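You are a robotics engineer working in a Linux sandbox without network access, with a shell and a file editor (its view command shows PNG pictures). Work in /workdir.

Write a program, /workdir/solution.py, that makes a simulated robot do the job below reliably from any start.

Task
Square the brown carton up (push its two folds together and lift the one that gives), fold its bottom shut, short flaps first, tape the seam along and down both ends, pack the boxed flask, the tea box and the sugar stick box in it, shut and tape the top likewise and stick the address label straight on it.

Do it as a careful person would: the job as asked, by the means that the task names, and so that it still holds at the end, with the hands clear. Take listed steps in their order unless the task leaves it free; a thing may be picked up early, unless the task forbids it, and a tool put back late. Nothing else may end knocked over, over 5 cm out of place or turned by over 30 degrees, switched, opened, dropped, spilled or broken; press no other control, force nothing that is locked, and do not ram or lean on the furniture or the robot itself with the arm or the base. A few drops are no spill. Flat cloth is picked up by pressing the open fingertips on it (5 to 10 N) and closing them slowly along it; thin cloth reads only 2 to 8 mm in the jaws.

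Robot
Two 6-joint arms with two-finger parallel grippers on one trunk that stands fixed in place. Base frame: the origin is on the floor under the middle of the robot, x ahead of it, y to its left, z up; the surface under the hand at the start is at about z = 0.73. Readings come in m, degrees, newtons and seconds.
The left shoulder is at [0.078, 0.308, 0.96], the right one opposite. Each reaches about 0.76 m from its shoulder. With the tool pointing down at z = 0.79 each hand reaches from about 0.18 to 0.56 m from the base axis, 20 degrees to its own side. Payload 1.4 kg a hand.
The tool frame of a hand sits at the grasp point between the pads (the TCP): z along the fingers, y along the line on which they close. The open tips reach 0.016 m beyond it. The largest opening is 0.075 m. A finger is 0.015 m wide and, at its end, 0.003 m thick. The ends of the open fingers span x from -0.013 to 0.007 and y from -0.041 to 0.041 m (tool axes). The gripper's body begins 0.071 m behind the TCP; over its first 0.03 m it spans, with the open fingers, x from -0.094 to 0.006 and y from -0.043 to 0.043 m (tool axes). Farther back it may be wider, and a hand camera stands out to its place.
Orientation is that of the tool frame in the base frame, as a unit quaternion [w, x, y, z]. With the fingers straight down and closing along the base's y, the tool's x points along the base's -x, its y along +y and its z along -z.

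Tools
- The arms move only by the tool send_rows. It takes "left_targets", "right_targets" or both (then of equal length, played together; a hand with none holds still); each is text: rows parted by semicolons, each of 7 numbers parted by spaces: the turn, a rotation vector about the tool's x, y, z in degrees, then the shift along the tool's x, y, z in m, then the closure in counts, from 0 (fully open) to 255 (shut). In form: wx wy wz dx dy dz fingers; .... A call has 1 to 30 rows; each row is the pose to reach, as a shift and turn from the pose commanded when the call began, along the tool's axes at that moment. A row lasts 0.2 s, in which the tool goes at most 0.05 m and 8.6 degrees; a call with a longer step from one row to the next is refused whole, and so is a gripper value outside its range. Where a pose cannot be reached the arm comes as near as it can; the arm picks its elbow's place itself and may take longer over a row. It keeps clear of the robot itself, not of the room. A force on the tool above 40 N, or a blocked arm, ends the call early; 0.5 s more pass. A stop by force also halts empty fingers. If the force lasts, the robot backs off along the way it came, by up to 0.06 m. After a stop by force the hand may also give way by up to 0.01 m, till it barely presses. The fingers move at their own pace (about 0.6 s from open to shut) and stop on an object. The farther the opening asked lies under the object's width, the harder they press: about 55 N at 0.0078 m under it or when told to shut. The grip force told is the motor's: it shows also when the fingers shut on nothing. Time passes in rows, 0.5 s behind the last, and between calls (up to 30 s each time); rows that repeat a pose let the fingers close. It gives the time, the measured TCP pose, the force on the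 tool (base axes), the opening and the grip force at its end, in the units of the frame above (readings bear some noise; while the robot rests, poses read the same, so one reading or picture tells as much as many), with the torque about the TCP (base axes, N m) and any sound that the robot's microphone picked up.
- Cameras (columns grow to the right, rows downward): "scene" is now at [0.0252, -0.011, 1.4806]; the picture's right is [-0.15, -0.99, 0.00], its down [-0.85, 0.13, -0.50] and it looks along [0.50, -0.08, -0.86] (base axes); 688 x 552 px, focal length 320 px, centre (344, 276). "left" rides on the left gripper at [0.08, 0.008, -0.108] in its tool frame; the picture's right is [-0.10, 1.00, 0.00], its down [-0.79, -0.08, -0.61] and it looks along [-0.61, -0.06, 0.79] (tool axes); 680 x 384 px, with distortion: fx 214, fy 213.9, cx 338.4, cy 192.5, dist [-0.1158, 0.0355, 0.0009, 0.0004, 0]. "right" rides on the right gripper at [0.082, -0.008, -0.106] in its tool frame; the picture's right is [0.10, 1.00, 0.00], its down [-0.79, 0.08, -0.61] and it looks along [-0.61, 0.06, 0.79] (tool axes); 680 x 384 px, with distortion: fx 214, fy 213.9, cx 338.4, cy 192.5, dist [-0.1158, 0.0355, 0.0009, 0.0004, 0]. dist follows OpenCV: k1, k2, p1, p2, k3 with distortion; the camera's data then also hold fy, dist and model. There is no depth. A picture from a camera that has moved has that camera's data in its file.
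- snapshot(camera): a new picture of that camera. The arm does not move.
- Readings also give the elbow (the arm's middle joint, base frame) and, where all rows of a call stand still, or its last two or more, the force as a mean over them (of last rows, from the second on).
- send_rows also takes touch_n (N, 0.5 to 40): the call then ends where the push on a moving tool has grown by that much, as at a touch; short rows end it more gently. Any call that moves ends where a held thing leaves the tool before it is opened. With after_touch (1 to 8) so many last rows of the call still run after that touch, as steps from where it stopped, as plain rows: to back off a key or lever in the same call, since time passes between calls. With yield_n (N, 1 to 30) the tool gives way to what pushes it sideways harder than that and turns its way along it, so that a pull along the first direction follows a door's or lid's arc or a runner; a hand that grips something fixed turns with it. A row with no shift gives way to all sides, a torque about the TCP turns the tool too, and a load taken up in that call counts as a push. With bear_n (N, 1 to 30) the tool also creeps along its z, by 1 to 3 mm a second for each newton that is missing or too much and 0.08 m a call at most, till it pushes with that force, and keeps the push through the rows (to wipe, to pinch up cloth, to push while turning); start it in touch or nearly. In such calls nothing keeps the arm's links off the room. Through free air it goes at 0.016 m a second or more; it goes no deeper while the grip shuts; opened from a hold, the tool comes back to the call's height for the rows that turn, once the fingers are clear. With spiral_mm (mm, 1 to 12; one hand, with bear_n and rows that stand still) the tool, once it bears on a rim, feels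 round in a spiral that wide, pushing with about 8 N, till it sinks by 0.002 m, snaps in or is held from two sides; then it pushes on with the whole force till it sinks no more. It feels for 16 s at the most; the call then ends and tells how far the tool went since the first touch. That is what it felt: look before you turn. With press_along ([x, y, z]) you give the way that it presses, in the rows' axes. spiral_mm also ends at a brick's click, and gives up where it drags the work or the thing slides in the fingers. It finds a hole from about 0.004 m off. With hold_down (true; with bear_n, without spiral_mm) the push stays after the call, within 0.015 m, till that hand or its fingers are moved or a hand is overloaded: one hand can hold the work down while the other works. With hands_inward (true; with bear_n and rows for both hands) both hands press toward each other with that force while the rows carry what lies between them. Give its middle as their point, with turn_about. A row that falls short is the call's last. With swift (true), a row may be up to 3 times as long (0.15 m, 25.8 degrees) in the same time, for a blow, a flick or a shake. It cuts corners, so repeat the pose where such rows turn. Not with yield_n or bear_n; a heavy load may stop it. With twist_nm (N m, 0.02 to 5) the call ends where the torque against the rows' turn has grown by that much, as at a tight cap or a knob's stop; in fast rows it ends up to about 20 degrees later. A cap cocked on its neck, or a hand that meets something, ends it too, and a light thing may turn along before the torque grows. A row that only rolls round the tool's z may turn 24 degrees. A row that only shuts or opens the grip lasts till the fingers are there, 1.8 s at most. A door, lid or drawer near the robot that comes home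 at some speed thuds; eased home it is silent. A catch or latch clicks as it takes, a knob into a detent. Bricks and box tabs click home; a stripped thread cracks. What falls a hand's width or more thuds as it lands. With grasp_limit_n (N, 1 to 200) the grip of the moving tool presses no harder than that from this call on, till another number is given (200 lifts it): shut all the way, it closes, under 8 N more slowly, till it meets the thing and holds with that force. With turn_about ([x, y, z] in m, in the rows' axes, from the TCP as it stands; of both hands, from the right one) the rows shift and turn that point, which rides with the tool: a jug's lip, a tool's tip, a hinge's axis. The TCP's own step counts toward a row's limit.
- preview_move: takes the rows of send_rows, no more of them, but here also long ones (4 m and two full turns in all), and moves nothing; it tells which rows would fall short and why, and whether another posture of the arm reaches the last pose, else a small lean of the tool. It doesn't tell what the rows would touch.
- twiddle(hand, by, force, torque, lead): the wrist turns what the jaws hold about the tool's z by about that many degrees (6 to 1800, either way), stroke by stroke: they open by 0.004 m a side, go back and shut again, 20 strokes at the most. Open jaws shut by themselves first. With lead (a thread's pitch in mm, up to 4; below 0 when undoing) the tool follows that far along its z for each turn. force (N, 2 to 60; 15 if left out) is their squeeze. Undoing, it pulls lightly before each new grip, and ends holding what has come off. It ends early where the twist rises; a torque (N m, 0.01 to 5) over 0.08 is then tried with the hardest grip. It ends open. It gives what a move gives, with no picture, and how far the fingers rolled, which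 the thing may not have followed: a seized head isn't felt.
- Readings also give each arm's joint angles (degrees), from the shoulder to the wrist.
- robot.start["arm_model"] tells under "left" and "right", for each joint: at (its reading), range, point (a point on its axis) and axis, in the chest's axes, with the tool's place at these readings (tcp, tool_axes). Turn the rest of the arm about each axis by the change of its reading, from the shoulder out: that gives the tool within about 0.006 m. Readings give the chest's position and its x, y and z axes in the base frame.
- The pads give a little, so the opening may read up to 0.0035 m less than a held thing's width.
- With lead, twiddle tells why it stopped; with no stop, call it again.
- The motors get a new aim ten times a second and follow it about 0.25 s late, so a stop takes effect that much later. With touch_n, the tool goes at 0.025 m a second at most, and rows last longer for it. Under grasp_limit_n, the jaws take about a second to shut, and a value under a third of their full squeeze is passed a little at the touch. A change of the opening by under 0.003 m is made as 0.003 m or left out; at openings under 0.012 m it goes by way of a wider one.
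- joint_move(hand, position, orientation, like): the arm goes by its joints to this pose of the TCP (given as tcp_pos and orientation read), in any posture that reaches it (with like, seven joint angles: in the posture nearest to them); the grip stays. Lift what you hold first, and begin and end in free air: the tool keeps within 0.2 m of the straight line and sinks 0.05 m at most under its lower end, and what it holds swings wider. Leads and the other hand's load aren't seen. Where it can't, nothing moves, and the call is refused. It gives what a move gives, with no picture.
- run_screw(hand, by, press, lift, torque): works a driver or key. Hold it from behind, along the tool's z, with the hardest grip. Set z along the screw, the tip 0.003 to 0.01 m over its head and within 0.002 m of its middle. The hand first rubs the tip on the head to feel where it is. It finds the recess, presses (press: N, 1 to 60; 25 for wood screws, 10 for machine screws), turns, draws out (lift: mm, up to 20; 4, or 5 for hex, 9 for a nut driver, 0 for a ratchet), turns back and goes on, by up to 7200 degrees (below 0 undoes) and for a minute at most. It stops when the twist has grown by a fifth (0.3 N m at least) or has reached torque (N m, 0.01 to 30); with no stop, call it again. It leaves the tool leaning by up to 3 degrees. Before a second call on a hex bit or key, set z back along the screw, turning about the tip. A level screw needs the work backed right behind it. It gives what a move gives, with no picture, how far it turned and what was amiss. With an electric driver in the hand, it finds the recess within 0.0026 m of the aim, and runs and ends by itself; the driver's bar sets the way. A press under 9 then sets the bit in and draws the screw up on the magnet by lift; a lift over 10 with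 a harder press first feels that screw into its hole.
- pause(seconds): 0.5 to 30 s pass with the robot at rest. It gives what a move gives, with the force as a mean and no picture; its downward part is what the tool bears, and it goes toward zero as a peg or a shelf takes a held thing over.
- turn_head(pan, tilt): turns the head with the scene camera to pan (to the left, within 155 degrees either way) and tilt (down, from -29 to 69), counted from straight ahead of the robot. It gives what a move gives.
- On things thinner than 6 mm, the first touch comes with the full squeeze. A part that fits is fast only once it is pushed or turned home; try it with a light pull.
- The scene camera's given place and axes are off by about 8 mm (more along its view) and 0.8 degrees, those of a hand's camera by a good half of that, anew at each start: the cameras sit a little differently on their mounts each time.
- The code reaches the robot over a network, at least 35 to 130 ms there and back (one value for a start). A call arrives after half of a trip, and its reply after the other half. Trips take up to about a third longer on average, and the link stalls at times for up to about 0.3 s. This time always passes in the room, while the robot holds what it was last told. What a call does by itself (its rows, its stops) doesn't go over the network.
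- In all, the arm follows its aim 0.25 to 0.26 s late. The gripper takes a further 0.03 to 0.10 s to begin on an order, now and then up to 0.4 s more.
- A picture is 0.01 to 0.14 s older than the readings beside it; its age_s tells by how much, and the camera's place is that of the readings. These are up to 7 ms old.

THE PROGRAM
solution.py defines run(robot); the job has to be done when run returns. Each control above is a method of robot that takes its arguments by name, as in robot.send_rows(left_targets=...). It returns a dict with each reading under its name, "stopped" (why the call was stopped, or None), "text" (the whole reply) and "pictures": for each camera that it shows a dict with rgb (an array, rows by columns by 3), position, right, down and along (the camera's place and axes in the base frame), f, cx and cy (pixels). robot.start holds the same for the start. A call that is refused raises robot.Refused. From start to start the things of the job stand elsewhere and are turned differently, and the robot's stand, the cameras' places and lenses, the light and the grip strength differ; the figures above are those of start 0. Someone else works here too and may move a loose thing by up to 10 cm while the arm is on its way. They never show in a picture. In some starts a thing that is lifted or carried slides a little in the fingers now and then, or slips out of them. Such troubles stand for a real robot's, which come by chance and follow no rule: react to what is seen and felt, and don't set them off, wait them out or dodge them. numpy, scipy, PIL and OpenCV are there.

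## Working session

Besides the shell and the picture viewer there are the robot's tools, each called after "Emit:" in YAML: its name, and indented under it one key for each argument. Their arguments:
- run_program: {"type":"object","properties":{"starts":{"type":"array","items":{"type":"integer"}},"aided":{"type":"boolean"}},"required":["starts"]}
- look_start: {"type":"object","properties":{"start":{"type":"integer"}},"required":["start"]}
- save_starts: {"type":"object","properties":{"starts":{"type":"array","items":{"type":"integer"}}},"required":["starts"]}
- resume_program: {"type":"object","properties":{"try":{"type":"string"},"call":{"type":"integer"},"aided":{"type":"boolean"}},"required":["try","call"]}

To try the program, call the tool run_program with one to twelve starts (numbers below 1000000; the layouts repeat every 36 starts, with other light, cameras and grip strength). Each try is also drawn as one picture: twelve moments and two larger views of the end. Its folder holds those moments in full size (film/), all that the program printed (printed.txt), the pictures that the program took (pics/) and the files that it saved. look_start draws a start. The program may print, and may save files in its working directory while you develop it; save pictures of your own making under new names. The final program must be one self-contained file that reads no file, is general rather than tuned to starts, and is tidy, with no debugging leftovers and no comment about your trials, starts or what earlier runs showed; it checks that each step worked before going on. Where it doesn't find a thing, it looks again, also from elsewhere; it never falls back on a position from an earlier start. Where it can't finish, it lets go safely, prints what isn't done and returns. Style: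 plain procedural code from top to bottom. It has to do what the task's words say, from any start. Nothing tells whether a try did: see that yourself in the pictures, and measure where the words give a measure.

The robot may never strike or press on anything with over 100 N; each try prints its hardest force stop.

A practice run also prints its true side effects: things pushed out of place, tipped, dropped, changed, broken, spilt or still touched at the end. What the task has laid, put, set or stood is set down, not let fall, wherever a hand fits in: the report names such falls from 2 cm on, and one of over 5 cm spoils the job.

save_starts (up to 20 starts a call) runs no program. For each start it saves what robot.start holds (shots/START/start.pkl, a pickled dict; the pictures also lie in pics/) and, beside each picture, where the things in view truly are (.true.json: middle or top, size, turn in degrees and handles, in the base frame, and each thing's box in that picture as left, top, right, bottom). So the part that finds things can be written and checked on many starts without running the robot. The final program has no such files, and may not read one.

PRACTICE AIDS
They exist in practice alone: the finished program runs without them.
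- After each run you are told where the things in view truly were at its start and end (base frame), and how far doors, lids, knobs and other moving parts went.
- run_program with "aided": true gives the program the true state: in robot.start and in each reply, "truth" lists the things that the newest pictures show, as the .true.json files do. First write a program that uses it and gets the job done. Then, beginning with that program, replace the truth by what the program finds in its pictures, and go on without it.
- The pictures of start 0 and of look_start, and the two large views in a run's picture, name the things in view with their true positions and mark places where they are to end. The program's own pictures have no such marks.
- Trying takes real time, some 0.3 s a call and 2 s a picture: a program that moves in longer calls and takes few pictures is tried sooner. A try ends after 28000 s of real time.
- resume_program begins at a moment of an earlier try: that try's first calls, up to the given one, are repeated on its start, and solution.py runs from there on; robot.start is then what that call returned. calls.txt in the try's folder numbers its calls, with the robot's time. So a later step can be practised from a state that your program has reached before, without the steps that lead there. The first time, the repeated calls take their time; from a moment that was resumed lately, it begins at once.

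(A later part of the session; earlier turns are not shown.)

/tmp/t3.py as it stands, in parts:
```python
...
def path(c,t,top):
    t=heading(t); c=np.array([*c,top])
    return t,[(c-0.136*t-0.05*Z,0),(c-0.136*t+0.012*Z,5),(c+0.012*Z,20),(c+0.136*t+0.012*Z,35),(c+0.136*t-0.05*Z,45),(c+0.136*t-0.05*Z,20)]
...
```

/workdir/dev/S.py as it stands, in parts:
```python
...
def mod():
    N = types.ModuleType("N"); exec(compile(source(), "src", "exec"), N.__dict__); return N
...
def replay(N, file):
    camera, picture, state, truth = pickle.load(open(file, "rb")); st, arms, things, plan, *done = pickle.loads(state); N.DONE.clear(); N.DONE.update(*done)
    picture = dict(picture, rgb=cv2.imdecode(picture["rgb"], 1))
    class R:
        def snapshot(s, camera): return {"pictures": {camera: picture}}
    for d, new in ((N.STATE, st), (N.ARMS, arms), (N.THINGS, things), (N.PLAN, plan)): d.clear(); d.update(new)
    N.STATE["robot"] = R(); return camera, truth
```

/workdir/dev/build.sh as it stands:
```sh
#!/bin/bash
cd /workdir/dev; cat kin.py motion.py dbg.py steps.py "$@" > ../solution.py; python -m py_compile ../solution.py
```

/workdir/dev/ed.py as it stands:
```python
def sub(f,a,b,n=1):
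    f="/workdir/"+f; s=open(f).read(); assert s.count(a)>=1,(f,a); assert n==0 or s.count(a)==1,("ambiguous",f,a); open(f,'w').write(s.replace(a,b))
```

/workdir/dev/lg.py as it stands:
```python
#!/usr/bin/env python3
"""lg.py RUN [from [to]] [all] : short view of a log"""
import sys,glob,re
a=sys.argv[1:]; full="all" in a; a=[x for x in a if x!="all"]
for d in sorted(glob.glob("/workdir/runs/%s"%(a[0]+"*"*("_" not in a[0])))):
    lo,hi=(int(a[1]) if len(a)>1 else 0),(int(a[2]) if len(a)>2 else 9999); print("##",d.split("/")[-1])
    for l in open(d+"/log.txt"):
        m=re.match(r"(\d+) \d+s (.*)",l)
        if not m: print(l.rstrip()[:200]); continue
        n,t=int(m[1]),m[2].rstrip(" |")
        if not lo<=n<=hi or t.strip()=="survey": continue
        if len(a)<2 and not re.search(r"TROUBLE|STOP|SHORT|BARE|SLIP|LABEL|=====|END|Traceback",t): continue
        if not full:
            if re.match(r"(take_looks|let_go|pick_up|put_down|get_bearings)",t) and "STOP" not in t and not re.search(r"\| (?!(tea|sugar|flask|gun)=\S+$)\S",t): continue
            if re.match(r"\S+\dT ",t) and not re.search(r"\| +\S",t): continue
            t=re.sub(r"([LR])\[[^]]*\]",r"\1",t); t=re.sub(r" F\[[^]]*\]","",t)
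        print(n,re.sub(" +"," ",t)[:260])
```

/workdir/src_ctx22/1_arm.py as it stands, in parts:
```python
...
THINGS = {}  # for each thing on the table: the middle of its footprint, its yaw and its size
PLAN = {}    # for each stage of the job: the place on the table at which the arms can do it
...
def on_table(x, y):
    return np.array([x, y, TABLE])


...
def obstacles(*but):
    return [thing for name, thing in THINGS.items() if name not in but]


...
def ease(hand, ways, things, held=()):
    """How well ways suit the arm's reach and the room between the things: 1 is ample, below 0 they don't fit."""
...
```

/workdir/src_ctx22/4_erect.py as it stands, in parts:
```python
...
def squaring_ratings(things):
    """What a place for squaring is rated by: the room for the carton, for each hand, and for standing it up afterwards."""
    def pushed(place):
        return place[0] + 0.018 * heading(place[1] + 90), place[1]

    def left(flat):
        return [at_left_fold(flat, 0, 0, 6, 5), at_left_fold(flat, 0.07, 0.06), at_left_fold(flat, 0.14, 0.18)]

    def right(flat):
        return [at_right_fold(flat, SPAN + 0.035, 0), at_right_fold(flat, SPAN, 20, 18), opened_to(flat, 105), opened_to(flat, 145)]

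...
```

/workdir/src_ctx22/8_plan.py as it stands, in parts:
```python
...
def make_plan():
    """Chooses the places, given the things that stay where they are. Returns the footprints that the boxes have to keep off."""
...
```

```bash
cd /workdir && sed -n 1,150p src/4_erect.py
```

```text
# ---------------------------------------------------------------- squaring and turning the carton

# The flat carton gives only to a push right at the level of its creases. Each hand gets an edge of a fingertip to that
# level by standing its other finger on the table.
SPAN = 0.41
LEFT_EDGE = np.array([0, -0.003, 0.016])
RIGHT_EDGE = np.array([0, 0.0128, 0.016])
FOR_TURNING = {"left": (-0.035, 0.16, 0.008, -50), "right": (0, -0.08, 0.013, 0)}
FOR_SLIDING = {"right": (0, 0, 0.012, 0)}
SKID = {"lying": (0.018, -0.01, 0), "on end": (-0.014, 0, 0)}  # how far a carton slides, ahead and to the left, as it comes to stand


def at_left_fold(flat, out=0.0, rise=0.0, push=0.0, down=0.0):
    centre, yaw = flat[:2]
    v, R = heading(yaw + 90), tool(yaw - 68, 50, -90)
    edge = centre + (SPAN / 2 + out) * v + (0.0037 + rise) * Z
    return way(edge - R @ LEFT_EDGE, R, 0, -push * v - down * Z, edge)


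def at_right_fold(flat, span, tilt, push=0.0, down=0.0, rise=0.0):
    """The finger's edge `span` from the left fold, on a line tilted up from the table, pushing toward that fold."""
    centre, yaw = flat[:2]
    v, R = heading(yaw + 90), tool(yaw + 68, 67, 90)
    edge = centre + (SPAN / 2 - span * cos(tilt)) * v + (0.01 + span * sin(tilt) + rise) * Z
    return way(edge - R @ RIGHT_EDGE, R, 0.019, push * (cos(tilt) * v - sin(tilt) * Z) - down * Z, edge)


def opened_to(flat, angle):
    """The side of the right hand's shut fingers leads the lifted fold to where the walls stand at this angle."""
    centre, yaw = flat[:2]
    v, lean = heading(yaw + 90), np.interp(angle, (60, 105, 125), (5, 33, 40))
    across, up = 0.237 + 0.167 * cos(angle), 0.167 * sin(angle)
    slope = np.interp(angle, (90, 120), (np.degrees(np.arctan2(up, across)), 85))
    R = turn(Z, yaw) @ turn(X, -lean) @ turn(Y, -np.interp(lean, (20, 40), (8, 22))) @ tool(0, 90)
    point = centre + (SPAN / 2 - across) * v + (0.008 + up) * Z
    return way(point - R @ [0, 0.007, 0.006], R, 0, 3 * (cos(slope) * v - sin(slope) * Z), point)


def tube_of(flat):
    return flat[0] + 0.1 * heading(flat[1] + 90), flat[1]


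def turning_ease(places, things):
    return min(ease(hand, [dragging(place, spot, rise) for place in places for rise in (0, 0.06)], things) for hand, spot in FOR_TURNING.items())


def squaring_zone(flat):
    return flat[0] + 0.055 * heading(flat[1] + 90), flat[1], (0.273, SPAN + 0.11, 0.18)


def squaring_ratings(things):
    """What a place for squaring is rated by: the room for the carton, for each hand, and for standing it up afterwards."""
    def pushed(place):
        return place[0] + 0.018 * heading(place[1] + 90), place[1]

    def left(flat):
        return [at_left_fold(flat, 0, 0, 6, 5), at_left_fold(flat, 0.07, 0.06), at_left_fold(flat, 0.14, 0.18)]

    def right(flat):
        return [at_right_fold(flat, SPAN + 0.035, 0), at_right_fold(flat, SPAN, 20, 18), opened_to(flat, 105), opened_to(flat, 145)]

    return (lambda place: clear(squaring_zone(place), things, 0.08),
            lambda place: ease("left", left(pushed(place)), things), lambda place: ease("right", right(pushed(place)), things),
            lambda place: standing_ease("lying", tube_of(place), PLAN["shut bottom up"], things)[0])


def pop_open(flat):
    """Pushes the two folds together and lifts the right one till the walls part.
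    Returns where the carton then lies, and how far out the left hand stands."""
    yaw, v = flat[1], heading(flat[1] + 90)
    flat, clear_of = (flat[0] + 0.018 * v, yaw), SPAN + 0.035
    travel("left", at_left_fold(flat, 0, 0.06))
    travel("right", at_right_fold(flat, clear_of, 0, rise=0.06))
    confirm_carton()
    follow({"left": [at_left_fold(flat, 0, 0.015)], "right": [at_right_fold(flat, clear_of, 0, rise=0.015)]}, speed=0.1, grasp_limit_n=200)
    trim(*HANDS)
    follow({"left": [at_left_fold(flat), at_left_fold(flat, down=5)],
            "right": [at_right_fold(flat, clear_of, 0), at_right_fold(flat, clear_of, 0, down=2.5)]}, speed=0.04)
    rise = lag("right")[2]
    move("right", at_right_fold(flat, SPAN, 0, 1, 0.5, rise), at_right_fold(flat, SPAN, 0, 8, 1, rise), speed=0.04)
    fold = point_of("right", RIGHT_EDGE) + SPAN * v
    out = (point_of("left", LEFT_EDGE) - fold) @ v
    check(-0.015 < out < 0.025, "the fingers aren't at the folds")
    flat = (flat[0] + ((fold - flat[0]) @ v - SPAN / 2) * v, yaw)
    follow({"left": [at_left_fold(flat, out, 0, 3, 5)] * 4, "right": [at_right_fold(flat, SPAN, tilt, 9, -0.5) for tilt in (2, 8, 14, 20)]}, speed=0.1)
    for push in range(11, 28, 2):
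        follow({"left": [at_left_fold(flat, out, 0, 0.4 * push, 4)] * 6, "right": [at_right_fold(flat, SPAN, 20, push, -0.5)] * 6}, speed=0.08)
        if np.linalg.norm(point_of("right", RIGHT_EDGE) - fold) < SPAN - 0.02:
            return flat, out
    follow({"left": [at_left_fold(flat, out, 0, 2, 4)] * 3, "right": [at_right_fold(flat, SPAN, tilt, 7) for tilt in (20, 10, 0)]}, speed=0.1)
    raise Trouble("the folds don't give")


def over_fold(flat, out, first):
    """Leads the lifted fold on from the angle `first` to well past square, so that it springs back to about square."""
    angles = np.linspace(first, 102, 6)
    follow({"left": [at_left_fold(flat, out, 0, 2, 3)] * 6, "right": [opened_to(flat, angle) for angle in angles]}, speed=0.06)
    move("left", at_left_fold(flat, out + 0.003), at_left_fold(flat, 0.07, 0.06), at_left_fold(flat, 0.14, 0.18))
    THINGS.pop("flat", None)
    note_carton("lying", (flat[0] + 0.085 * heading(flat[1] + 90), flat[1]))
    move("right", *[opened_to(flat, angle) for angle in (*range(115, 146, 10), 145, *range(140, 80, -10))], speed=0.06)
    p, R = pose("right")
    move("right", way(p - 0.05 * heading(flat[1] + 90) + 0.05 * Z, R), speed=0.08)
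    rest(*HANDS)
    recognise_carton()


def slide_flat(goal, spots):
    drag(THINGS["flat"], goal, spots, 5)
    THINGS["flat"] = (*goal, THINGS["flat"][2])
    rest(*HANDS)
    survey("flat")


def place_flat():
    """Slides the flat carton to where it is squared, if need be by way of a place where both hands reach it to turn it."""
    (centre, yaw), roomy = PLAN["square"], PLAN["turn"][0]
    for _ in range(7):
        flat, things = THINGS["flat"], obstacles("flat")
        if abs(flat[1] - yaw) > 5:
            goals = [(spot, yaw) for spot in (centre, roomy) if turning_ease((flat, (spot, yaw)), things) > -0.1]
            slide_flat(*((goals[0], FOR_TURNING) if goals else ((roomy, flat[1]), FOR_SLIDING)))
        else:
            PLAN.pop("square at this yaw", None)
            goal = choose("square at this yaw", *centre[:2], flat[1], (0,), *squaring_ratings(things), span=0.03, step=0.01)
            now, then = (min(rating(place) for rating in squaring_ratings(things)) for place in (flat, goal))
            if now > min(then - 0.2, 0.5):
                return
            slide_flat(goal, FOR_SLIDING)


def square_carton():
    if STATE["form"] == "lying":
        (centre, yaw), angle = find_carton(), max(80 + STATE["shear"], 5)
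        flat = (centre - 0.0815 * heading(yaw + 90), yaw)
        travel("left", at_left_fold(flat, 0.008, 0.04))
        travel("right", opened_to((flat[0] - 0.03 * heading(yaw + 90) + 0.03 * Z, yaw), angle))
        move("left", at_left_fold(flat, 0.008), at_left_fold(flat, 0.008, down=3), speed=0.05)
        move("right", opened_to((flat[0] - 0.03 * heading(yaw + 90), yaw), angle), speed=0.06)
        over_fold(flat, 0.003, angle)
        return
    prepare("flat")
    place_flat()
    over_fold(*pop_open(THINGS["flat"]), 60)


def foot_of(form, start, goal, part):
    """A lying carton's far lower edge, when that has slid this part of the way to where the carton is to stand."""
    depth, _, high = LYING[form]
    foot = goal[0] - turn(Z, goal[1]) @ (SKID[form] + (high / 2 - 0.002) * X)
```

```bash
cd /workdir && sed -n 1,260p src/1_arm.py
```

```text
"""Sets up a flat carton, tapes its bottom, packs three boxes, tapes its top and labels it.

Lengths are in metres, angles in degrees, forces in newtons, all in the robot's base frame unless said otherwise.
"""
import re
from contextlib import suppress
from itertools import product

import cv2
import numpy as np
from scipy.ndimage import map_coordinates
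from scipy.spatial.transform import Rotation

X, Y, Z = np.eye(3)
TABLE = 0.73
HANDS = ("left", "right")
SIDE = {"left": 1.0, "right": -1.0}
CHANCE = np.random.default_rng(0)

STATE = {}   # the robot, its last reply and what has been learnt about the cameras and the table
ARMS = {}    # for each hand: its calibration, the way it was last sent to and what it holds
THINGS = {}  # for each thing on the table: the middle of its footprint, its yaw and its size
PLAN = {}    # for each stage of the job: the place on the table at which the arms can do it
DONE = set()


class Trouble(Exception):
    """A step did not work."""


def check(worked, complaint):
    if not worked:
        raise Trouble(complaint)


# ---------------------------------------------------------------- geometry

def cos(degrees):
    return np.cos(np.radians(degrees))


def sin(degrees):
    return np.sin(np.radians(degrees))


def heading(degrees):
    return np.array([cos(degrees), sin(degrees), 0.0])


def wrap(degrees, period=360):
    return (degrees + period / 2) % period - period / 2


def turn(axis, degrees):
    x, y, z = axis
    cross = np.array([[0, -z, y], [z, 0, -x], [-y, x, 0]])
    angle = np.radians(degrees)[..., None, None]
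    return np.eye(3) + np.sin(angle) * cross + (1 - np.cos(angle)) * (cross @ cross)


def rotvec(axes):
    return Rotation.from_matrix(axes).as_rotvec(degrees=True)


def tool(yaw, pitch, roll=0.0):
    """Axes of a tool that points along `yaw`, `pitch` below the level, with its camera underneath."""
    return turn(Z, yaw) @ turn(Y, pitch - 90) @ np.diag([-1.0, 1, -1]) @ turn(Z, roll)


def on_table(x, y):
    return np.array([x, y, TABLE])


def block(centre, size):
    return np.array([[x, y, z] for x in (-0.5, 0.5) for y in (-0.5, 0.5) for z in (-0.5, 0.5)]) * size + centre


def posed(parts, x, y, yaw):
    axes = turn(Z, yaw)
    return [on_table(x, y) + part @ axes.T for part in parts]


def blend(one, other, part):
    """The place, a middle and a yaw, part of the way from one to another."""
    return one[0] + (other[0] - one[0]) * part, one[1] + (other[1] - one[1]) * part


def apart(one, other):
    """How far two places differ, with a degree counted as two millimetres."""
    return np.hypot(np.linalg.norm((one[0] - other[0])[:2]), 0.002 * wrap(one[1] - other[1], 180))


def gap(one, other):
    """The gap between the footprints of two things; negative where they overlap."""
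    sides = [turn(Z, yaw)[:2, :2] for _, yaw, _ in (one, other)]
    normals = np.hstack(sides).T
    extent = sum(np.abs(normals @ axes) @ np.asarray(thing[2][:2]) / 2 for axes, thing in zip(sides, (one, other)))
    return (np.abs(normals @ (one[0] - other[0])[:2]) - extent).max()


# ---------------------------------------------------------------- the arms

LIMITS = np.array([[-148, 173], [-88, 118], [2, 175], [-88, 88], [2, 178], [-118, 118]], float)
SAFE_LIMITS = LIMITS + [[0, 0], [0, 0], [18, 0], [0, 0], [0, 0], [0, 0]]
STIFFNESS = np.array([80.0, 80, 80, 10, 10, 10])
FELL_SHORT = " hand out of reach, approached as far as the arm can"
TIP = np.array([0, 0, 0.016])
WIDE = 0.075
HAND_BALLS = np.array([[-0.003, 0, 0.006, 0.011], [-0.01, 0, -0.018, 0.02], [-0.02, 0, -0.042, 0.03], [-0.058, 0, -0.052, 0.028],
                       [-0.015, 0.025, -0.08, 0.026], [-0.015, -0.025, -0.08, 0.026], [-0.072, 0.025, -0.08, 0.026],
                       [-0.072, -0.025, -0.08, 0.026], [-0.044, 0, -0.12, 0.038], [-0.044, 0, -0.165, 0.04],
                       [0.08, 0, -0.108, 0.022], [0.035, 0, -0.11, 0.015]])
TRUNK = [(on_table(0.04, 0), 0, (0.256, 0.86, 0.14)), (on_table(0, 0), 0, (0.14, 0.14, 0.8)),
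         (on_table(0.06, 0.3), 0, (0.1, 0.1, 0.28)), (on_table(0.06, -0.3), 0, (0.1, 0.1, 0.28))]


def root(hand):
    return np.array([0.06, 0.3 * SIDE[hand], 0.96]) + ARMS[hand]["shift"]


def forward(hand, q):
    """Shoulder, elbow, wrist, wrist centre and TCP at these joint angles, and the tool's axes."""
    s, q = -SIDE[hand], np.transpose(q)
    r1 = turn(Z, s * q[0])
    r2 = r1 @ turn(Y, q[1])
    r3 = r2 @ turn(Y, q[2] - 90)
    r4 = r3 @ turn(Y, q[3] - 90)
    r6 = r4 @ turn(X, -s * (q[4] - 90)) @ turn(Z, -s * q[5])
    links = [r1 @ [0.02, 0, 0], r2 @ [0, 0, 0.264], r3 @ [0.245, 0, 0.06], r4 @ [0, 0, -0.074], r6 @ [-0.044, 0, -0.1663]]
    return root(hand) + np.cumsum(links, axis=0), r6 @ np.diag([-1.0, 1, -1])


def inverse(hand, p, R):
    """Joint angles for this pose, and how many degrees (or millimetres of stretch) are left to the arm's limits."""
    s = -SIDE[hand]
    wrist = p - R @ [0.044, 0, 0.1663] - root(hand)
    yaw = np.degrees(np.arctan2(wrist[1], wrist[0]))
    local = turn(Z, -yaw) @ R @ np.diag([-1.0, 1, -1])
    pitch = wrap(np.degrees(np.arctan2(local[2, 2], -local[0, 2])) - 90) + 90
    side = np.degrees(np.arcsin(np.clip(-local[1, 2], -1, 1)))
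    a = np.hypot(wrist[0], wrist[1]) - 0.02 - 0.074 * cos(pitch)
    b = wrist[2] + 0.074 * sin(pitch)
    upper, lower = 0.264, np.hypot(0.245, 0.06)
    d = min(np.hypot(a, b), 0.997 * (upper + lower))
    q2 = 90 - np.degrees(np.arctan2(b, a) + np.arccos(np.clip((upper ** 2 + d ** 2 - lower ** 2) / (2 * upper * d), -1, 1)))
    q3 = np.degrees(np.arccos(np.clip((d ** 2 - upper ** 2 - lower ** 2) / (2 * upper * lower), -1, 1)) + np.arctan2(0.06, 0.245))
    roll = (turn(Y, pitch - 90) @ turn(X, side)).T @ local
    q = np.array([s * yaw, q2, q3, pitch - q2 - q3 + 90, 90 - s * side, -s * np.degrees(np.arctan2(roll[1, 0], roll[0, 0]))])
    return q, min(spare(hand, q), (upper + lower - np.hypot(a, b)) * 1000)


def spare(hand, q):
    read = q - ARMS[hand]["offset"]
    return min((read - LIMITS[:, 0]).min(), (LIMITS[:, 1] - read).min())


def wind_up(hand, q, wrench):
    """How far the soft joints give while the hand exerts this force and torque. An arm that gives much more counts as blocked."""
    if not wrench.any():
        return np.zeros(6)
    points, R = forward(hand, q)
    s = -SIDE[hand]
    across = turn(Z, s * q[0]) @ Y
    ahead = turn(Z, s * q[0]) @ turn(Y, q[1] + q[2] + q[3] - 180) @ X
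    axes = np.array([s * Z, across, across, across, -s * ahead, s * R[:, 2]])
    levers = points[4] - np.vstack([root(hand), points[[0, 1, 2, 3, 3]]])
    give = np.degrees((np.cross(axes, levers) @ wrench[:3] + axes @ wrench[3:]) / STIFFNESS)
    return give * 17 / max(np.linalg.norm(give @ axes), 17)


def way(p, R, width=None, push=(0, 0, 0), at=None, twist=(0, 0, 0)):
    """A true pose of the TCP, the opening, and what the hand exerts there: `push` at the point `at`, and `twist`."""
    p, push = np.array(p, float), np.array(push, float)
    return p, R, width, np.r_[push, twist + np.cross(np.zeros(3) if at is None else at - p, push)]


def read_pose(hand):
    w, x, y, z = STATE["last"][hand + "_orientation"]
    return np.array(STATE["last"][hand + "_tcp_pos"]), Rotation.from_quat([x, y, z, w]).as_matrix()


def joints(hand):
    p, R = read_pose(hand)
    return inverse(hand, p + ARMS[hand]["shift"], R)[0] + ARMS[hand]["offset"]


def pose(hand):
    points, R = forward(hand, joints(hand))
    return points[4], R


def point_of(hand, spot):
    p, R = pose(hand)
    return p + R @ spot


def lag(hand):
    """How far the TCP is from where it was sent."""
    return pose(hand)[0] - ARMS[hand]["way"][0]


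def skew(hand):
    """By how much the tool is turned from where it was sent."""
    return np.linalg.norm(rotvec(pose(hand)[1] @ ARMS[hand]["way"][1].T))


def opening(hand):
    return STATE["last"][hand + "_opening"]


def command(hand, p, R, wrench):
    """The pose to send so that the soft arm truly stands at (p, R) while it exerts the wrench."""
    q, margin = inverse(hand, p, R)
    check(margin > -25, "the %s arm doesn't reach" % hand)
    points, axes = forward(hand, np.clip(q - ARMS[hand]["offset"] + ARMS[hand]["trim"] + wind_up(hand, q, wrench), *SAFE_LIMITS.T))
    return points[4] - ARMS[hand]["shift"], axes


def trim(*hands):
    """From now on, aims further by what the joints lag behind."""
    for hand in hands:
        behind = inverse(hand, *ARMS[hand]["way"][:2])[0] - joints(hand)
        ARMS[hand]["trim"] = np.clip(ARMS[hand]["trim"] + behind, -3, 3)


def untrim(*hands):
    for hand in hands:
        ARMS[hand]["trim"] = np.zeros(6)


def rows_for(paths, speed, spin):
    """Rows that take the hands along their paths: the number of the way that each leads to, and each hand's aim."""
    rows, aims = [], {hand: ARMS[hand]["aim"] for hand in paths}
    for k, ways in enumerate(zip(*paths.values())):
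        legs = {}
        for hand, (p, R, _, wrench) in zip(paths, ways):
            (p0, R0), (p1, R1) = aims[hand], command(hand, p, R, wrench)
            legs[hand], aims[hand] = (p0, R0, p1 - p0, rotvec(R0.T @ R1)), (p1, R1)
        seconds = max(max(np.linalg.norm(shift) / speed, np.linalg.norm(swing) / spin) for _, _, shift, swing in legs.values())
        count = max(1, int(np.ceil(seconds / 0.2 - 1e-6)))
        for part in np.arange(1, count + 1) / count:
            rows.append((k, {hand: (p0 + shift * part, R0 @ Rotation.from_rotvec(swing * part, degrees=True).as_matrix())
                             for hand, (p0, R0, shift, swing) in legs.items()}))
    return rows


def follow(paths, speed=0.2, spin=40.0, **options):
    """Plays equally long lists of ways for the given hands, together. A way that falls short is left for the next one."""
    paths = {hand: [(p, R, ARMS[hand]["way"][2] if width is None else width, wrench) for p, R, width, wrench in path] for hand, path in paths.items()}
    rows = rows_for(paths, speed, spin)
    while rows:
        count = int(np.ceil(len(rows) / np.ceil(len(rows) / 30)))
        chunk, rows, texts = rows[:count], rows[count:], {}
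        for hand, path in paths.items():
            p0, R0 = ARMS[hand]["aim"]
            texts[hand + "_targets"] = "; ".join("%.3f %.3f %.3f %.5f %.5f %.5f %d" % (
                *rotvec(R0.T @ aims[hand][1]), *(R0.T @ (aims[hand][0] - p0)), round(255 * (1 - path[k][2] / WIDE))) for k, aims in chunk)
        STATE["last"] = STATE["robot"].send_rows(**texts, **options)
        short = {hand: re.match(r"row (\d+)", STATE["last"].get(hand + FELL_SHORT, "")) for hand in paths}
        k, aims = chunk[min([int(found[1]) for found in short.values() if found] + [count]) - 1]
```

```bash
cd /workdir && sed -n 260,345p src/1_arm.py; python3 dev/lg.py 127_start121 | head -30; grep -n "plan \|SHORT" runs/127_start121/log.txt | head -30 | cut -c1-260
```

```text
        k, aims = chunk[min([int(found[1]) for found in short.values() if found] + [count]) - 1]
        for hand, path in paths.items():
            ARMS[hand].update(way=path[k], aim=aims[hand])
        if STATE["last"]["stopped"] or any(gone_limp(hand) for hand in HANDS):
            resume_after_stop(paths)
            raise Trouble(STATE["last"]["stopped"] or "an arm has gone limp")
        if any(short.values()):
            for hand in paths:
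                if short[hand]:
                    ARMS[hand].update(aim=command(hand, *pose(hand), paths[hand][k][3]), adrift=True)
                paths[hand] = paths[hand][k + 1:]
            rows = rows_for(paths, speed, spin)


def settle(hand):
    """After a stop or a short row the hand's aim is known only roughly. A joint move, in free air, sets it anew."""
    p, R = ARMS[hand]["aim"]
    if ARMS[hand]["adrift"]:
        with suppress(STATE["robot"].Refused):
            STATE["last"] = STATE["robot"].joint_move(hand=hand, position=p.tolist(), like=list(STATE["last"][hand + "_joint angles"]),
                                                      orientation=np.roll(Rotation.from_matrix(R).as_quat(), 1).tolist())
            ARMS[hand]["adrift"] = False


def gone_limp(hand):
    """Whether an empty hand stands far from its aim and yet presses on nothing."""
    given = np.linalg.norm(rotvec(read_pose(hand)[1] @ ARMS[hand]["aim"][1].T))
    force, torque = (np.linalg.norm(STATE["last"][hand + reading]) for reading in ("_wrist_force", "_moment"))
    return given > 12 and force < 4 and torque < 0.3 and not ARMS[hand]["held"] and ARMS[hand]["way"][3].any()


def resume_after_stop(moving):
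    """A stop leaves both hands limp where they stand."""
    for hand in HANDS:
        ARMS[hand].update(aim=read_pose(hand), adrift=True)
        if "(%s hand): the held thing left" % hand in str(STATE["last"]["stopped"]):
            ARMS[hand]["held"] = []
        if hand in moving:
            ARMS[hand]["way"] = way(*pose(hand), ARMS[hand]["way"][2])
            untrim(hand)


def move(hand, *path, **options):
    follow({hand: path}, **options)


def both(*makers, **options):
    follow({hand: [make(hand) for make in makers] for hand in HANDS}, **options)


def body(hand, q, width, held):
    """Middles and radii of balls that cover the forearm, the hand and what it holds."""
    (_, elbow, wrist, centre, tcp), R = forward(hand, q)
    ahead = np.cross(centre - wrist, turn(Z, -SIDE[hand] * np.transpose(q)[0]) @ Y)
    spread = np.array([0, width / 2, 0, 0])
    balls = np.vstack([HAND_BALLS[:3] + spread, HAND_BALLS[:3] - spread, HAND_BALLS[3:], *held])
    arm = [np.linspace(elbow, wrist, 6, axis=-2), np.linspace(centre, centre + 0.6 * ahead, 2, axis=-2)]
    middles = np.concatenate(arm + [tcp[..., None, :] + balls[:, :3] @ np.swapaxes(R, -1, -2)], axis=-2)
    return middles, np.r_[np.full(8, 0.042), balls[:, 3]]


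def present_body(hand):
    return body(hand, joints(hand), opening(hand), ARMS[hand]["held"])


def room(middles, radii, things):
    """How far balls keep from the trunk and from the things. A fourth figure in a size tells how far the front leans back."""
    gaps = []
    for centre, yaw, size in TRUNK + list(things):
        local = (middles - centre) @ turn(Z, yaw)
        d = np.abs(local) - np.multiply(size[:3], (0.5, 0.5, 1))
        gaps.append(np.linalg.norm(np.maximum(d, 0), axis=-1) + np.minimum(d.max(-1), 0))
        if len(size) > 3:
            gaps[-1] = np.maximum(gaps[-1], (local + size[0] / 2 * X) @ (sin(size[3]) * Z - cos(size[3]) * X))
    return (np.min(gaps, axis=0) - radii).min(-1)


def obstacles(*but):
    return [thing for name, thing in THINGS.items() if name not in but]


def route(hand, start, end):
    """Joint angles to pass so that the arm keeps clear of the table, the things and the other arm, with its wrist ahead of its shoulder."""
    others, sizes = present_body("left" if hand == "right" else "right")
    things, ends = obstacles(), np.array([start, end])

## 127_start121
0 ===== 0 find the things real 0s
30 ===== 1 square the carton real 36s
103 SHORT pop_open:1387 left row 7 (row 7: the arm would meet the robot's body; short by 0.007 m and 1.0 degrees)
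115 ===== 2 stand it bottom up real 187s
142 ===== 3 shut and tape the bottom real 227s
215  SLIP [5,0,5] -0.1 err[5,-6,-11] tilt 89.6 err[8,-1,-6] tilt 89.8 true 90
263  BARE 0
265  BARE 0
266 ===== 4 lay it on its end real 507s
281 ===== 5 stand it upright real 536s
293 ===== 6 pack the flask real 560s
313 ===== 7 pack the tea real 595s
333 ===== 8 pack the sugar real 628s
353 ===== 9 shut and tape the top real 661s
367 TROUBLE fold_short_flaps:1718 a short flap doesn't go down
373 ===== 9 shut and tape the top real 706s
426  SLIP [-2,0,8] -4.4 err[1,-10,-3] tilt 89.6 err[8,0,-4] tilt 94.0 true 94
480  BARE 0
482  BARE 0
483 ===== 10 put the gun back real 1005s
499 ===== 11 stick the label on real 1028s
503  LABEL 0.93 [511,62] 1 true [514,59,805] -89
525  LABEL 0.76 [515,-149] -33 true [518,-152,835] -123
525 END real 1091s
23:31 44s   plan gun back=[444,-650]10(0.8) gun=[420,-500]65(0.8) shut upright=[455,-170]5(0.8) tape upright=[480,-170]55(0.8) shut bottom up=[395,-150]5(0.8) tape bottom up=[460,-150]60(0.8) pack=[380,-60]35(0.8) lift=[500,-150]60(0.8) on end=[350,-130]-10(0.
87:103 172s SHORT pop_open:1387 left  row 7 (row 7: the arm would meet the robot's body; short by 0.007 m and 1.0 degrees)
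104:117 204s   plan lift=[500,-150]60(0.8) 0.1s
130:144 249s   plan lift=[500,-150]60(0.8) 0.2s
252:268 474s   plan lift=[488,-158]65(0.8) 0.1s
267:283 502s   plan 0.1s
280:295 525s   plan 0.1s
301:315 558s   plan 0.1s
321:335 590s   plan 0.1s
341:355 622s   plan 0.1s
362:375 664s   plan 0.1s
486:501 881s   plan label=[465,-188]57(0.8) 0.1s
```

```bash
cd /workdir && sed -n 345,420p src/1_arm.py; grep "plan " runs/127_start121/log.txt | head -1 | cut -c250-; cat runs/133_start157/printed.txt; ls runs/133_start157 runs/127_start121/dbg | head -30; cat dev/S.py
```

```text
    def clearance(q):
        middles, radii = body(hand, q, ARMS[hand]["way"][2], ARMS[hand]["held"])
        between = (np.linalg.norm(middles[..., None, :] - others, axis=-1) - sizes).min(-1) - 0.01
        ahead = ((middles[..., 6, :] - root(hand)) * (turn(Z, -SIDE[hand] * q[:, 0]) @ X)).sum(-1) - 0.06
        return np.min([room(middles, radii, things), (np.minimum(between, middles[..., 2] - TABLE) - radii).min(-1), ahead], axis=0)

    tight = clearance(ends)

    def free(a, b, margin=0.03):
        q = np.linspace(a, b, int(np.abs(b - a).max() / 2.5) + 2)
        need = np.minimum((tight + 0.001 * np.abs(q[:, None] - ends).max(-1)).min(-1), margin) - 0.003
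        return (clearance(q) >= need).all()

    def scattered(q, by):
        return np.clip(q + CHANCE.normal(size=6) * by, LIMITS[:, 0] + [8, 8, 25, 8, 8, 8], LIMITS[:, 1] - 8)

    def length(a, b, c):
        middles = body(hand, np.vstack([np.linspace(a, b, 5), np.linspace(b, c, 5)]), 0, ARMS[hand]["held"])[0]
        return np.linalg.norm(np.diff(middles, axis=0), axis=-1).sum()

    def drawn_tight(path):
        for i in CHANCE.permutation(list(range(1, len(path) - 1)) * 150):
            a, b, c = path[i - 1:i + 2]
            q = scattered(b + ((a + c) / 2 - b) * CHANCE.uniform(0, 0.4), CHANCE.uniform(0, 8))
            if length(a, q, c) < length(a, b, c) and free(a, q, 0.04) and free(q, c, 0.04):
                path[i] = q
        return path[1:]

    trees = [[[start]], [[end]]]
    for k in range(2000):
        ours, theirs = trees[k % 2], trees[1 - k % 2]
        target = scattered(ends[k % 2], CHANCE.uniform(10, 50))
        path = min(ours, key=lambda branch: np.linalg.norm(branch[-1] - target))
        if k > 0:
            step = path[-1] + (target - path[-1]) * min(1, 30 / np.linalg.norm(target - path[-1]))
            if not free(path[-1], step):
                continue
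            path = path + [step]
            ours.append(path)
        other = min(theirs, key=lambda branch: np.linalg.norm(branch[-1] - path[-1]))
        if free(path[-1], other[-1]):
            path = other + path[::-1] if k % 2 else path + other[::-1]
            short = [start]
            while len(path) > 1:
                path = path[next(i for i in range(len(path) - 1, 0, -1) if i == 1 or free(path[0], path[i])):]
                short.append(path[0])
            return drawn_tight(short)
    raise Trouble("the %s arm finds no free way" % hand)


def travel(hand, goal):
    """Takes a hand through free air to a way."""
    p, R, width, wrench = ARMS[hand]["way"]
    if goal[2] is not None:
        width = goal[2]
        ARMS[hand]["way"] = p, R, width, wrench
    q = [inverse(hand, p, R)[0]]
    for via in route(hand, q[0], inverse(hand, *goal[:2])[0]):
        q += list(np.linspace(q[-1], via, int(np.abs(via - q[-1]).max() * 2) + 2)[1:])
    points, axes = forward(hand, np.array(q))
    steps = np.maximum(np.linalg.norm(np.diff(points[4], axis=0), axis=1) / 0.036,
                       np.linalg.norm(rotvec(np.swapaxes(axes[:-1], 1, 2) @ axes[1:]), axis=1) / 7.2)
    rows = np.flatnonzero(np.diff(np.floor(np.cumsum(steps)))) + 1
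    untrim(hand)
    settle(hand)
    move(hand, *[(points[4][i], axes[i], width, wrench) for i in rows], goal, speed=0.23, spin=42)
    if np.linalg.norm(lag(hand)) > 0.04:
        ARMS[hand].update(way=way(*pose(hand), width), aim=read_pose(hand), adrift=True)
        raise Trouble("the %s hand doesn't get there" % hand)
    settle(hand)


def resting(hand):
    """A way aside, out of the scene camera's view of the table."""
    return way([0.2, 0.56 * SIDE[hand], 1.02], tool(45 * SIDE[hand], 70), WIDE)
0]-10(0.7) square=[354,-208]10(0.1) turn=[354,-228]10(0.8) 7.3s
Trying to square the carton: the fingers aren't at the folds.
Trying to square the carton: the fingers aren't at the folds.
Trying to square the carton: the fingers aren't at the folds.
Trying to square the carton: the fingers aren't at the folds.
Trying to pack the tea: the carton was moved.
The carton is packed, taped and labelled.
runs/127_start121/dbg:
004_scene_calibrate_scene.jpg
005_scene_get_bearings.jpg
006_scene_get_bearings.jpg
008_left_take_looks.jpg
010_left_take_looks.jpg
012_left_take_looks.jpg
014_left_take_looks.jpg
016_left_take_looks.jpg
018_scene_get_bearings.jpg
020_right_take_looks.jpg
022_right_take_looks.jpg
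024_right_take_looks.jpg
026_right_take_looks.jpg
028_right_take_looks.jpg
030_scene_get_bearings.jpg
031_scene_prepare.jpg
033_left_pick_up.jpg
038_scene_pick_up.jpg
040_scene_put_down.jpg
046_left_pick_up.jpg
051_scene_pick_up.jpg
053_scene_put_down.jpg
059_left_pick_up.jpg
064_scene_pick_up.jpg
066_scene_put_down.jpg
072_scene_prepare.jpg
074_scene_confirm_carton.jpg
080_scene_slide_flat.jpg
083_scene_confirm_carton.jpg
"""offline access to the source"""
import types, glob, pickle, json, cv2, numpy as np
from cam import load
from V import sheet, draw
def source(): return "".join(open(f).read() for f in sorted(glob.glob("/workdir/src/[0-9]_*.py")))
def mod():
    N = types.ModuleType("N"); exec(compile(source(), "src", "exec"), N.__dict__); return N
class Still:
    """a robot that shows given pictures"""
    def __init__(s, last, files): s.start = last; s.files = files
    def snapshot(s, camera): return dict(s.start, pictures={camera: load(s.files[camera])})
    def turn_head(s, **k): pass
def replay(N, file):
    camera, picture, state, truth = pickle.load(open(file, "rb")); st, arms, things, plan, *done = pickle.loads(state); N.DONE.clear(); N.DONE.update(*done)
    picture = dict(picture, rgb=cv2.imdecode(picture["rgb"], 1))
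    class R:
        def snapshot(s, camera): return {"pictures": {camera: picture}}
    for d, new in ((N.STATE, st), (N.ARMS, arms), (N.THINGS, things), (N.PLAN, plan)): d.clear(); d.update(new)
    N.STATE["robot"] = R(); return camera, truth
```

```bash
cd /workdir && sed -n 420,456p src/1_arm.py; cat > /tmp/l13.py <<'E'
import sys; sys.path.insert(0,"/workdir/dev")
from S import *
N=mod(); replay(N,"/workdir/runs/127_start121/dbg/look_072.pkl")
for n,t in N.THINGS.items(): print(n,(np.array(t[0][:2])*1000).round(),round(t[1]),t[2])
N.make_plan()
around=N.obstacles(*N.BOXES,"flat")
R=N.squaring_ratings(around)
for yaw in (5,10,15):
  for y in (-0.17,-0.19,-0.21,-0.23):
    print(yaw,y,[ "%.2f:"%x+"/".join("%.1f"%r((N.on_table(x,y),yaw)) for r in R) for x in (0.35,0.37,0.39,0.41)])
E
python3 /tmp/l13.py
```

```text
    return way([0.2, 0.56 * SIDE[hand], 1.02], tool(45 * SIDE[hand], 70), WIDE)


def at_rest(hand):
    return np.linalg.norm(pose(hand)[0] - resting(hand)[0]) < 0.03


def rest(*hands):
    for hand in hands:
        if not at_rest(hand):
            check(not ARMS[hand]["held"], "the %s hand isn't free" % hand)
            travel(hand, resting(hand))


def arms_apart(left, right):
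    """How far the arms keep from each other in the postures that they are sent to for these ways."""
    bodies = []
    for hand, (p, R, width, wrench) in zip(HANDS, (left, right)):
        q = inverse(hand, p, R)[0]
        bodies.append(body(hand, q + wind_up(hand, q, wrench), width, ()))
    (middles, radii), (others, sizes) = bodies
    return (np.linalg.norm(middles[:, None] - others, axis=-1) - radii[:, None] - sizes).min()


def ease(hand, ways, things, held=()):
    """How well ways suit the arm's reach and the room between the things: 1 is ample, below 0 they don't fit."""
    worst = 1.0
    for p, R, width, wrench in ways:
        q, margin = inverse(hand, p, R)
        if margin < -10:
            return margin / 10
        middles, radii = body(hand, q, width, held)
        camera = (p + R @ HAND_BALLS[10, :3])[2] - HAND_BALLS[10, 3] - TABLE
        worst = min(worst, margin / 10, spare(hand, q + wind_up(hand, q, wrench)) / 10, min(room(middles, radii, things), camera) / 0.02)
    return worst


flat [ 474. -308.] -2 (0.273, 0.413, 0.014)
gun [ 443. -650.] 11 (0.307, 0.125, 0.058)
feeder [545.  61.] 0 (0.156, 0.12, 0.075)
leaflet [ 774. -298.] 0 (0.193, 0.42, 0.265, 30)
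sugar [323. 228.] -75 (0.11, 0.045, 0.035)
tea [475. 208.] 14 (0.115, 0.052, 0.042)
flask [587. 227.] -72 (0.17, 0.054, 0.054)
5 -0.17 ['0.35:-0.2/1.0/1.0/-0.6', '0.37:-1.2/1.0/1.0/0.0', '0.39:-2.2/1.0/1.0/0.1', '0.41:-3.2/0.5/0.8/0.3']
5 -0.19 ['0.35:-0.1/1.0/1.0/-0.8', '0.37:-1.1/1.0/1.0/-0.6', '0.39:-2.1/1.0/1.0/-0.2', '0.41:-3.1/0.5/1.0/0.6']
5 -0.21 ['0.35:-0.1/1.0/1.0/0.0', '0.37:-1.1/1.0/1.0/0.4', '0.39:-2.1/1.0/1.0/0.7', '0.41:-3.0/0.5/1.0/0.8']
5 -0.23 ['0.35:0.0/1.0/1.0/-0.0', '0.37:-1.0/1.0/1.0/0.1', '0.39:-2.0/1.0/1.0/0.1', '0.41:-3.0/0.5/0.7/0.7']
10 -0.17 ['0.35:0.4/0.2/1.0/-0.9', '0.37:-0.5/1.0/1.0/-0.2', '0.39:-1.5/1.0/1.0/0.1', '0.41:-2.5/1.0/1.0/0.7']
10 -0.19 ['0.35:0.6/0.2/1.0/0.0', '0.37:-0.4/1.0/1.0/0.5', '0.39:-1.4/1.0/1.0/0.6', '0.41:-2.3/1.0/0.8/0.6']
10 -0.21 ['0.35:0.8/0.2/1.0/0.1', '0.37:-0.2/1.0/0.9/-0.0', '0.39:-1.2/1.0/0.7/0.2', '0.41:-2.2/1.0/0.5/0.8']
10 -0.23 ['0.35:1.0/0.2/0.8/-0.3', '0.37:-0.0/1.0/0.7/0.3', '0.39:-1.0/1.0/0.4/0.5', '0.41:-2.0/1.0/0.2/0.5']
15 -0.17 ['0.35:0.6/-0.5/0.8/0.2', '0.37:0.1/-0.0/1.0/0.4', '0.39:-0.9/0.7/0.7/0.3', '0.41:-1.8/1.0/0.4/0.4']
15 -0.19 ['0.35:0.6/-0.5/0.8/-0.2', '0.37:0.3/-0.0/0.7/0.4', '0.39:-0.6/0.7/0.5/0.6', '0.41:-1.6/1.0/0.2/1.0']
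15 -0.21 ['0.35:0.6/-0.5/0.7/-0.4', '0.37:0.6/-0.0/0.5/0.4', '0.39:-0.4/0.7/0.2/0.3', '0.41:-1.3/1.0/-0.1/0.3']
15 -0.23 ['0.35:0.6/-0.5/0.4/-0.7', '0.37:0.9/-0.0/0.2/-0.1', '0.39:-0.1/0.7/-0.1/0.6', '0.41:-1.1/1.0/-0.5/0.8']
```

```bash
cd /workdir && python3 dev/lg.py 127_start121 88 112 all | cut -c1-220; for r in runs/*_start{13,49,85,121,157}; do [ -f $r/log.txt ] && echo $r $(grep -c "SHORT pop_open" $r/log.txt) $(grep -c "TROUBLE pop_open" $r/log.txt); done 2>/dev/null | tail -12; grep -l "SHORT pop_open" runs/1[12]*/log.txt
```

```text
## 127_start121
88 slide_flat:1421T |L[210,562,1019] e[10,2,-1] r1 F[-1,-1,-1] o74.9
89 slide_flat:1421T |R[201,-559,1019] e[1,1,-1] r0 F[0,1,-2] o74.9
90  survey [flat 0.94 [356,-208] 13]
91 drag:1288T |R[351,-208,810] e[-2,0,2] r0 F[-1,-1,0] o74.9
93 through:1281 |R[353,-207,775] e[0,1,3] r0 F[0,1,2] o74.9
94 through:1281 |R[354,-208,760] e[1,1,3] r0 F[1,1,8] o74.9
95 through:1281 |R[375,-222,760] e[-3,0,2] r1 F[-4,1,7] o74.9 | C=[356,-138,732,-76,0]
96 through:1281 |R[376,-224,813] e[-2,-2,-4] r0 F[0,1,0] o74.9
97 slide_flat:1421T |R[201,-559,1017] e[1,1,-3] r0 F[-2,2,-3] o74.9
98  survey [flat 0.93 [374,-220] 14]
99 pop_open:1382T |L[320,6,804] e[8,0,0] r0 F[-2,3,3] o0.0
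100 pop_open:1383T |R[425,-454,813] e[0,-1,3] r0 F[-1,0,0] o19.2
102 pop_open:1385 |L[316,5,760] e[4,-1,1] r0 F[1,0,2] o0.0 |R[426,-455,769] e[1,-1,4] r0 F[-2,1,1] o19.2
103 SHORT pop_open:1387 left row 7 (row 7: the arm would meet the robot's body; short by 0.007 m and 1.0 degrees)
103 pop_open:1387 |L[312,8,744] e[0,1,0] r0 F[-1,1,2] o0.0 |R[424,-453,749] e[-1,0,-1] r0 F[4,-4,2] o19.2
104 pop_open:1390 |L e[-1,1,0] r0 F[0,3,6] o0.0 |R[418,-420,750] e[2,0,1] r1 F[4,-10,2] o18.5 | C=[352,-122,732,-76,0]
105 pop_open:1395 |L[310,9,745] e[-2,1,1] r0 F[-1,4,6] o0.0 |R[410,-396,880] e[-1,0,-10] r1 F[4,-10,1] o18.5 | C=[347,-115,769,-77,18] lw=3
106 pop_open:1397 |L[311,9,745] e[-1,1,1] r0 F[-1,7,3] o0.0 |R[408,-392,882] e[-3,4,-8] r1 F[3,-9,3] o18.5 | C=[348,-117,761,-77,14] lw=14
107 pop_open:1397 |L[311,9,745] e[-1,1,1] r0 F[-2,7,6] o0.0 |R[390,-357,891] e[-21,39,1] r10 F[0,-2,0] o19.2 | C=[345,-122,738,-79,3] lw=50
108 over_fold:1407 |L[311,9,745] e[-1,1,1] r0 F[-1,3,4] o0.0 |R[366,-202,916] e[-2,2,6] r1 F[1,0,7] o0.0 | C=[344,-124,733,-75,1] lw=102
109 over_fold:1408 |L[283,139,925] e[4,-2,1] r2 F[3,0,1] o0.0 |R e[-2,2,5] r1 F[-1,0,7] o0.0
110 over_fold:1411 |R[376,-222,909] e[-1,17,-4] r3 F[0,2,4] o0.0 | C=[358,-165,732,-75,0] lw=111
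111 over_fold:1413 |R[388,-269,954] e[-1,2,-4] r1 F[2,2,1] o0.0 | lw=81
runs/098_start13 0 0
runs/102_start13 1 0
runs/104_start13 0 0
runs/105_start13 0 0
runs/111_start13 3 1
runs/115_start13 3 1
runs/122_start85 7 2
runs/127_start121 1 0
runs/134_start157 6 2
runs/110_start35/log.txt
runs/111_start13/log.txt
runs/115_start13/log.txt
runs/122_start85/log.txt
runs/127_start121/log.txt
```

```bash
cd /workdir && for r in 134_start157 122_start85 115_start13; do echo $r; grep -h "SHORT pop_open\|TROUBLE\|survey \[flat\|pop_open:[0-9]*T |L" runs/$r/log.txt | head -24 | cut -c1-170; done
```

```text
134_start157
92 159s pop_open:1410T |L[304,13,806] e[1,0,2] r0 F[1,1,-3] o0.3 |  
95 162s SHORT pop_open:1413 left  row 2 (row 2: the arm would meet the robot's body; short by 0.007 m and 0.0 degrees)
96 163s SHORT pop_open:1415 left  row 1 (row 1: the arm would meet the robot's body; short by 0.007 m and 0.0 degrees)
97 164s SHORT pop_open:1415 left  row 1 (row 1: the arm would meet the robot's body; short by 0.008 m and 1.0 degrees)
98 167s TROUBLE pop_open:1421 the fingers aren't at the folds
130 223s pop_open:1410T |L[302,9,805] e[1,1,1] r0 F[-1,1,-2] o0.5 |  
133 225s SHORT pop_open:1413 left  row 2 (row 2: the arm would meet the robot's body; short by 0.009 m and 0.0 degrees)
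134 226s SHORT pop_open:1415 left  row 1 (row 1: the arm would meet the robot's body; short by 0.006 m and 0.0 degrees)
135 227s SHORT pop_open:1415 left  row 1 (row 1: the arm would meet the robot's body; short by 0.007 m and 1.0 degrees)
136 231s TROUBLE pop_open:1421 the fingers aren't at the folds
201 344s pop_open:1410T |L[322,12,806] e[3,1,2] r0 F[-2,1,1] o0.0 |  
431 790s TROUBLE confirm_carton:928 the carton was moved
436 797s TROUBLE stand_back:2475 the left hand isn't free
122_start85
99 171s pop_open:1366T |L[300,13,805] e[1,-1,0] r0 F[-1,3,2] o0.0 |  
102 174s SHORT pop_open:1369 left  row 2 (row 2: the arm would meet the robot's body; short by 0.009 m and 0.0 degrees)
103 175s SHORT pop_open:1371 left  row 1 (row 1: the arm would meet the robot's body; short by 0.007 m and 0.0 degrees)
104 176s SHORT pop_open:1371 left  row 1 (row 1: the arm would meet the robot's body; short by 0.008 m and 1.0 degrees)
105 179s TROUBLE pop_open:1377 the fingers aren't at the folds
137 233s pop_open:1366T |L[309,-6,806] e[2,0,1] r0 F[1,0,2] o0.0 |  
140 236s SHORT pop_open:1369 left  row 3 (row 3: the arm would meet the robot's body; short by 0.013 m and 0.0 degrees)
141 237s SHORT pop_open:1371 left  row 1 (row 1: the arm would meet the robot's body; short by 0.008 m and 0.0 degrees)
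142 238s SHORT pop_open:1371 left  row 1 (row 1: the arm would meet the robot's body; short by 0.007 m and 1.0 degrees)
143 242s TROUBLE pop_open:1377 the fingers aren't at the folds
152 261s pop_open:1366T |L[310,33,805] e[2,1,1] r1 F[-2,0,-1] o0.0 |  
156 264s SHORT pop_open:1371 left  row 6 (row 6: the arm would meet the robot's body; short by 0.008 m and 2.0 degrees)
401 694s TROUBLE pick_up:1064 the sugar was moved
115_start13
117 197s pop_open:1319T |L[303,6,806] e[5,-3,2] r1 F[0,1,1] o0.0 |  
120 200s SHORT pop_open:1322 left  row 2 (row 2: the arm would meet the robot's body; short by 0.004 m and 0.0 degrees)
121 201s SHORT pop_open:1324 left  row 1 (row 1: the arm would meet the robot's body; short by 0.009 m and 0.0 degrees)
122 202s SHORT pop_open:1324 left  row 1 (row 1: the arm would meet the robot's body; short by 0.008 m and 1.0 degrees)
123 206s TROUBLE pop_open:1330 the fingers aren't at the folds
148 252s pop_open:1319T |L[319,9,806] e[2,1,2] r0 F[0,0,2] o0.0 |  
402 729s TROUBLE fold_short_flaps:1623 a short flap doesn't go down
```

```bash
cd /workdir && cp -r src src_ctx23 && cat > /tmp/ed1.py <<'E'
import sys; sys.path.insert(0,"/workdir/dev")
from ed import sub
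sub("src/4_erect.py", '''SKID = {''', '''KEPT_FREE = (on_table(0.04, 0), 0, (0.284, 0.86, 0.14))  # the robot stops a hand that comes this near to its plate
SKID = {''')
sub("src/4_erect.py", '''lambda place: ease("left", left(pushed(place)), things), lambda place: ease("right", right(pushed(place)), things),
''', '''lambda place: ease("left", left(pushed(place)), [*things, KEPT_FREE]),
            lambda place: ease("right", right(pushed(place)), things),
''')
E
python3 /tmp/ed1.py
cat > /tmp/cmp.py <<'E'
import sys,glob,re,os; sys.path.insert(0,"/workdir/dev")
from S import *
from multiprocessing import Pool
files={}
for d in sorted(glob.glob("/workdir/runs/1[0-3]*_start*")):
    s=int(d.split("start")[1]); run=int(os.path.basename(d)[:3])
    if run<109: continue
    j=sorted(glob.glob(d+"/dbg/*_scene_prepare.jpg"))
    if j and int(os.path.basename(j[0])[:3])<60:
        f=d+"/dbg/look_%s.pkl"%os.path.basename(j[0])[:3]
        if os.path.exists(f): files[s%36]=f
def one(k):
    out=[]
    for margin in (0.2,0.284):
        N=mod(); replay(N,files[k]); N.KEPT_FREE=(N.on_table(0.04,0),0,(margin,0.86,0.14))
        try:
            N.make_plan(); p=N.PLAN["square"]; R=N.squaring_ratings(N.obstacles(*N.BOXES,"flat"))
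            out.append("%s %.0f %s"%((p[0][:2]*1000).round().astype(int).tolist(),p[1],"/".join("%.1f"%r(p) for r in R)))
        except Exception as e: out.append(repr(e))
    return k,out
with Pool(os.cpu_count()) as P:
    for k,o in P.map(one,sorted(files)):
        print(k,o[0], "" if o[0]==o[1] else "-> "+o[1])
E
nproc; time python3 /tmp/cmp.py
```

```text
2
2 [454, -240] 0 1.0/1.0/1.0/1.0 
6 [471, -221] 0 1.9/1.0/0.9/1.0 
7 [416, -199] 6 1.6/1.0/1.0/1.0 
9 [460, -103] 15 1.2/1.0/0.5/1.0 
10 [364, -219] 5 0.6/1.0/1.0/0.6 
11 [417, -162] 15 0.9/1.0/1.0/0.7 
12 [444, -229] 5 1.4/1.0/1.0/1.0 
13 [375, -209] 15 0.0/0.1/0.4/0.4 -> [355, -209] 10 0.2/-0.1/1.0/0.0
14 [435, -82] 20 1.4/1.0/0.9/1.0 
15 [419, -263] 0 0.8/1.0/0.8/1.0 
18 [427, -174] 10 1.0/1.0/0.8/1.0 
23 [391, -144] 5 0.4/1.0/0.3/0.3 
24 [438, -194] 10 1.4/1.0/0.9/1.0 
25 [422, -77] 20 1.4/1.0/1.0/0.9 -> [422, -77] 20 1.4/0.4/1.0/0.9
26 [418, -121] 10 1.1/1.0/0.8/0.9 
27 [412, -256] 0 1.9/1.0/0.9/1.0 
28 [458, -221] 0 1.4/1.0/1.0/1.0 
29 [393, -190] 10 0.9/1.0/0.9/0.6 
30 [404, -270] 0 1.2/1.0/0.7/1.0 
31 [433, -235] 1 0.9/1.0/1.0/1.0 
32 [405, -290] 0 0.9/1.0/1.0/0.8 
35 [442, -278] -15 0.7/0.6/1.0/1.0 
real	1m20.459s
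user	2m34.537s
sys	0m0.141s
```

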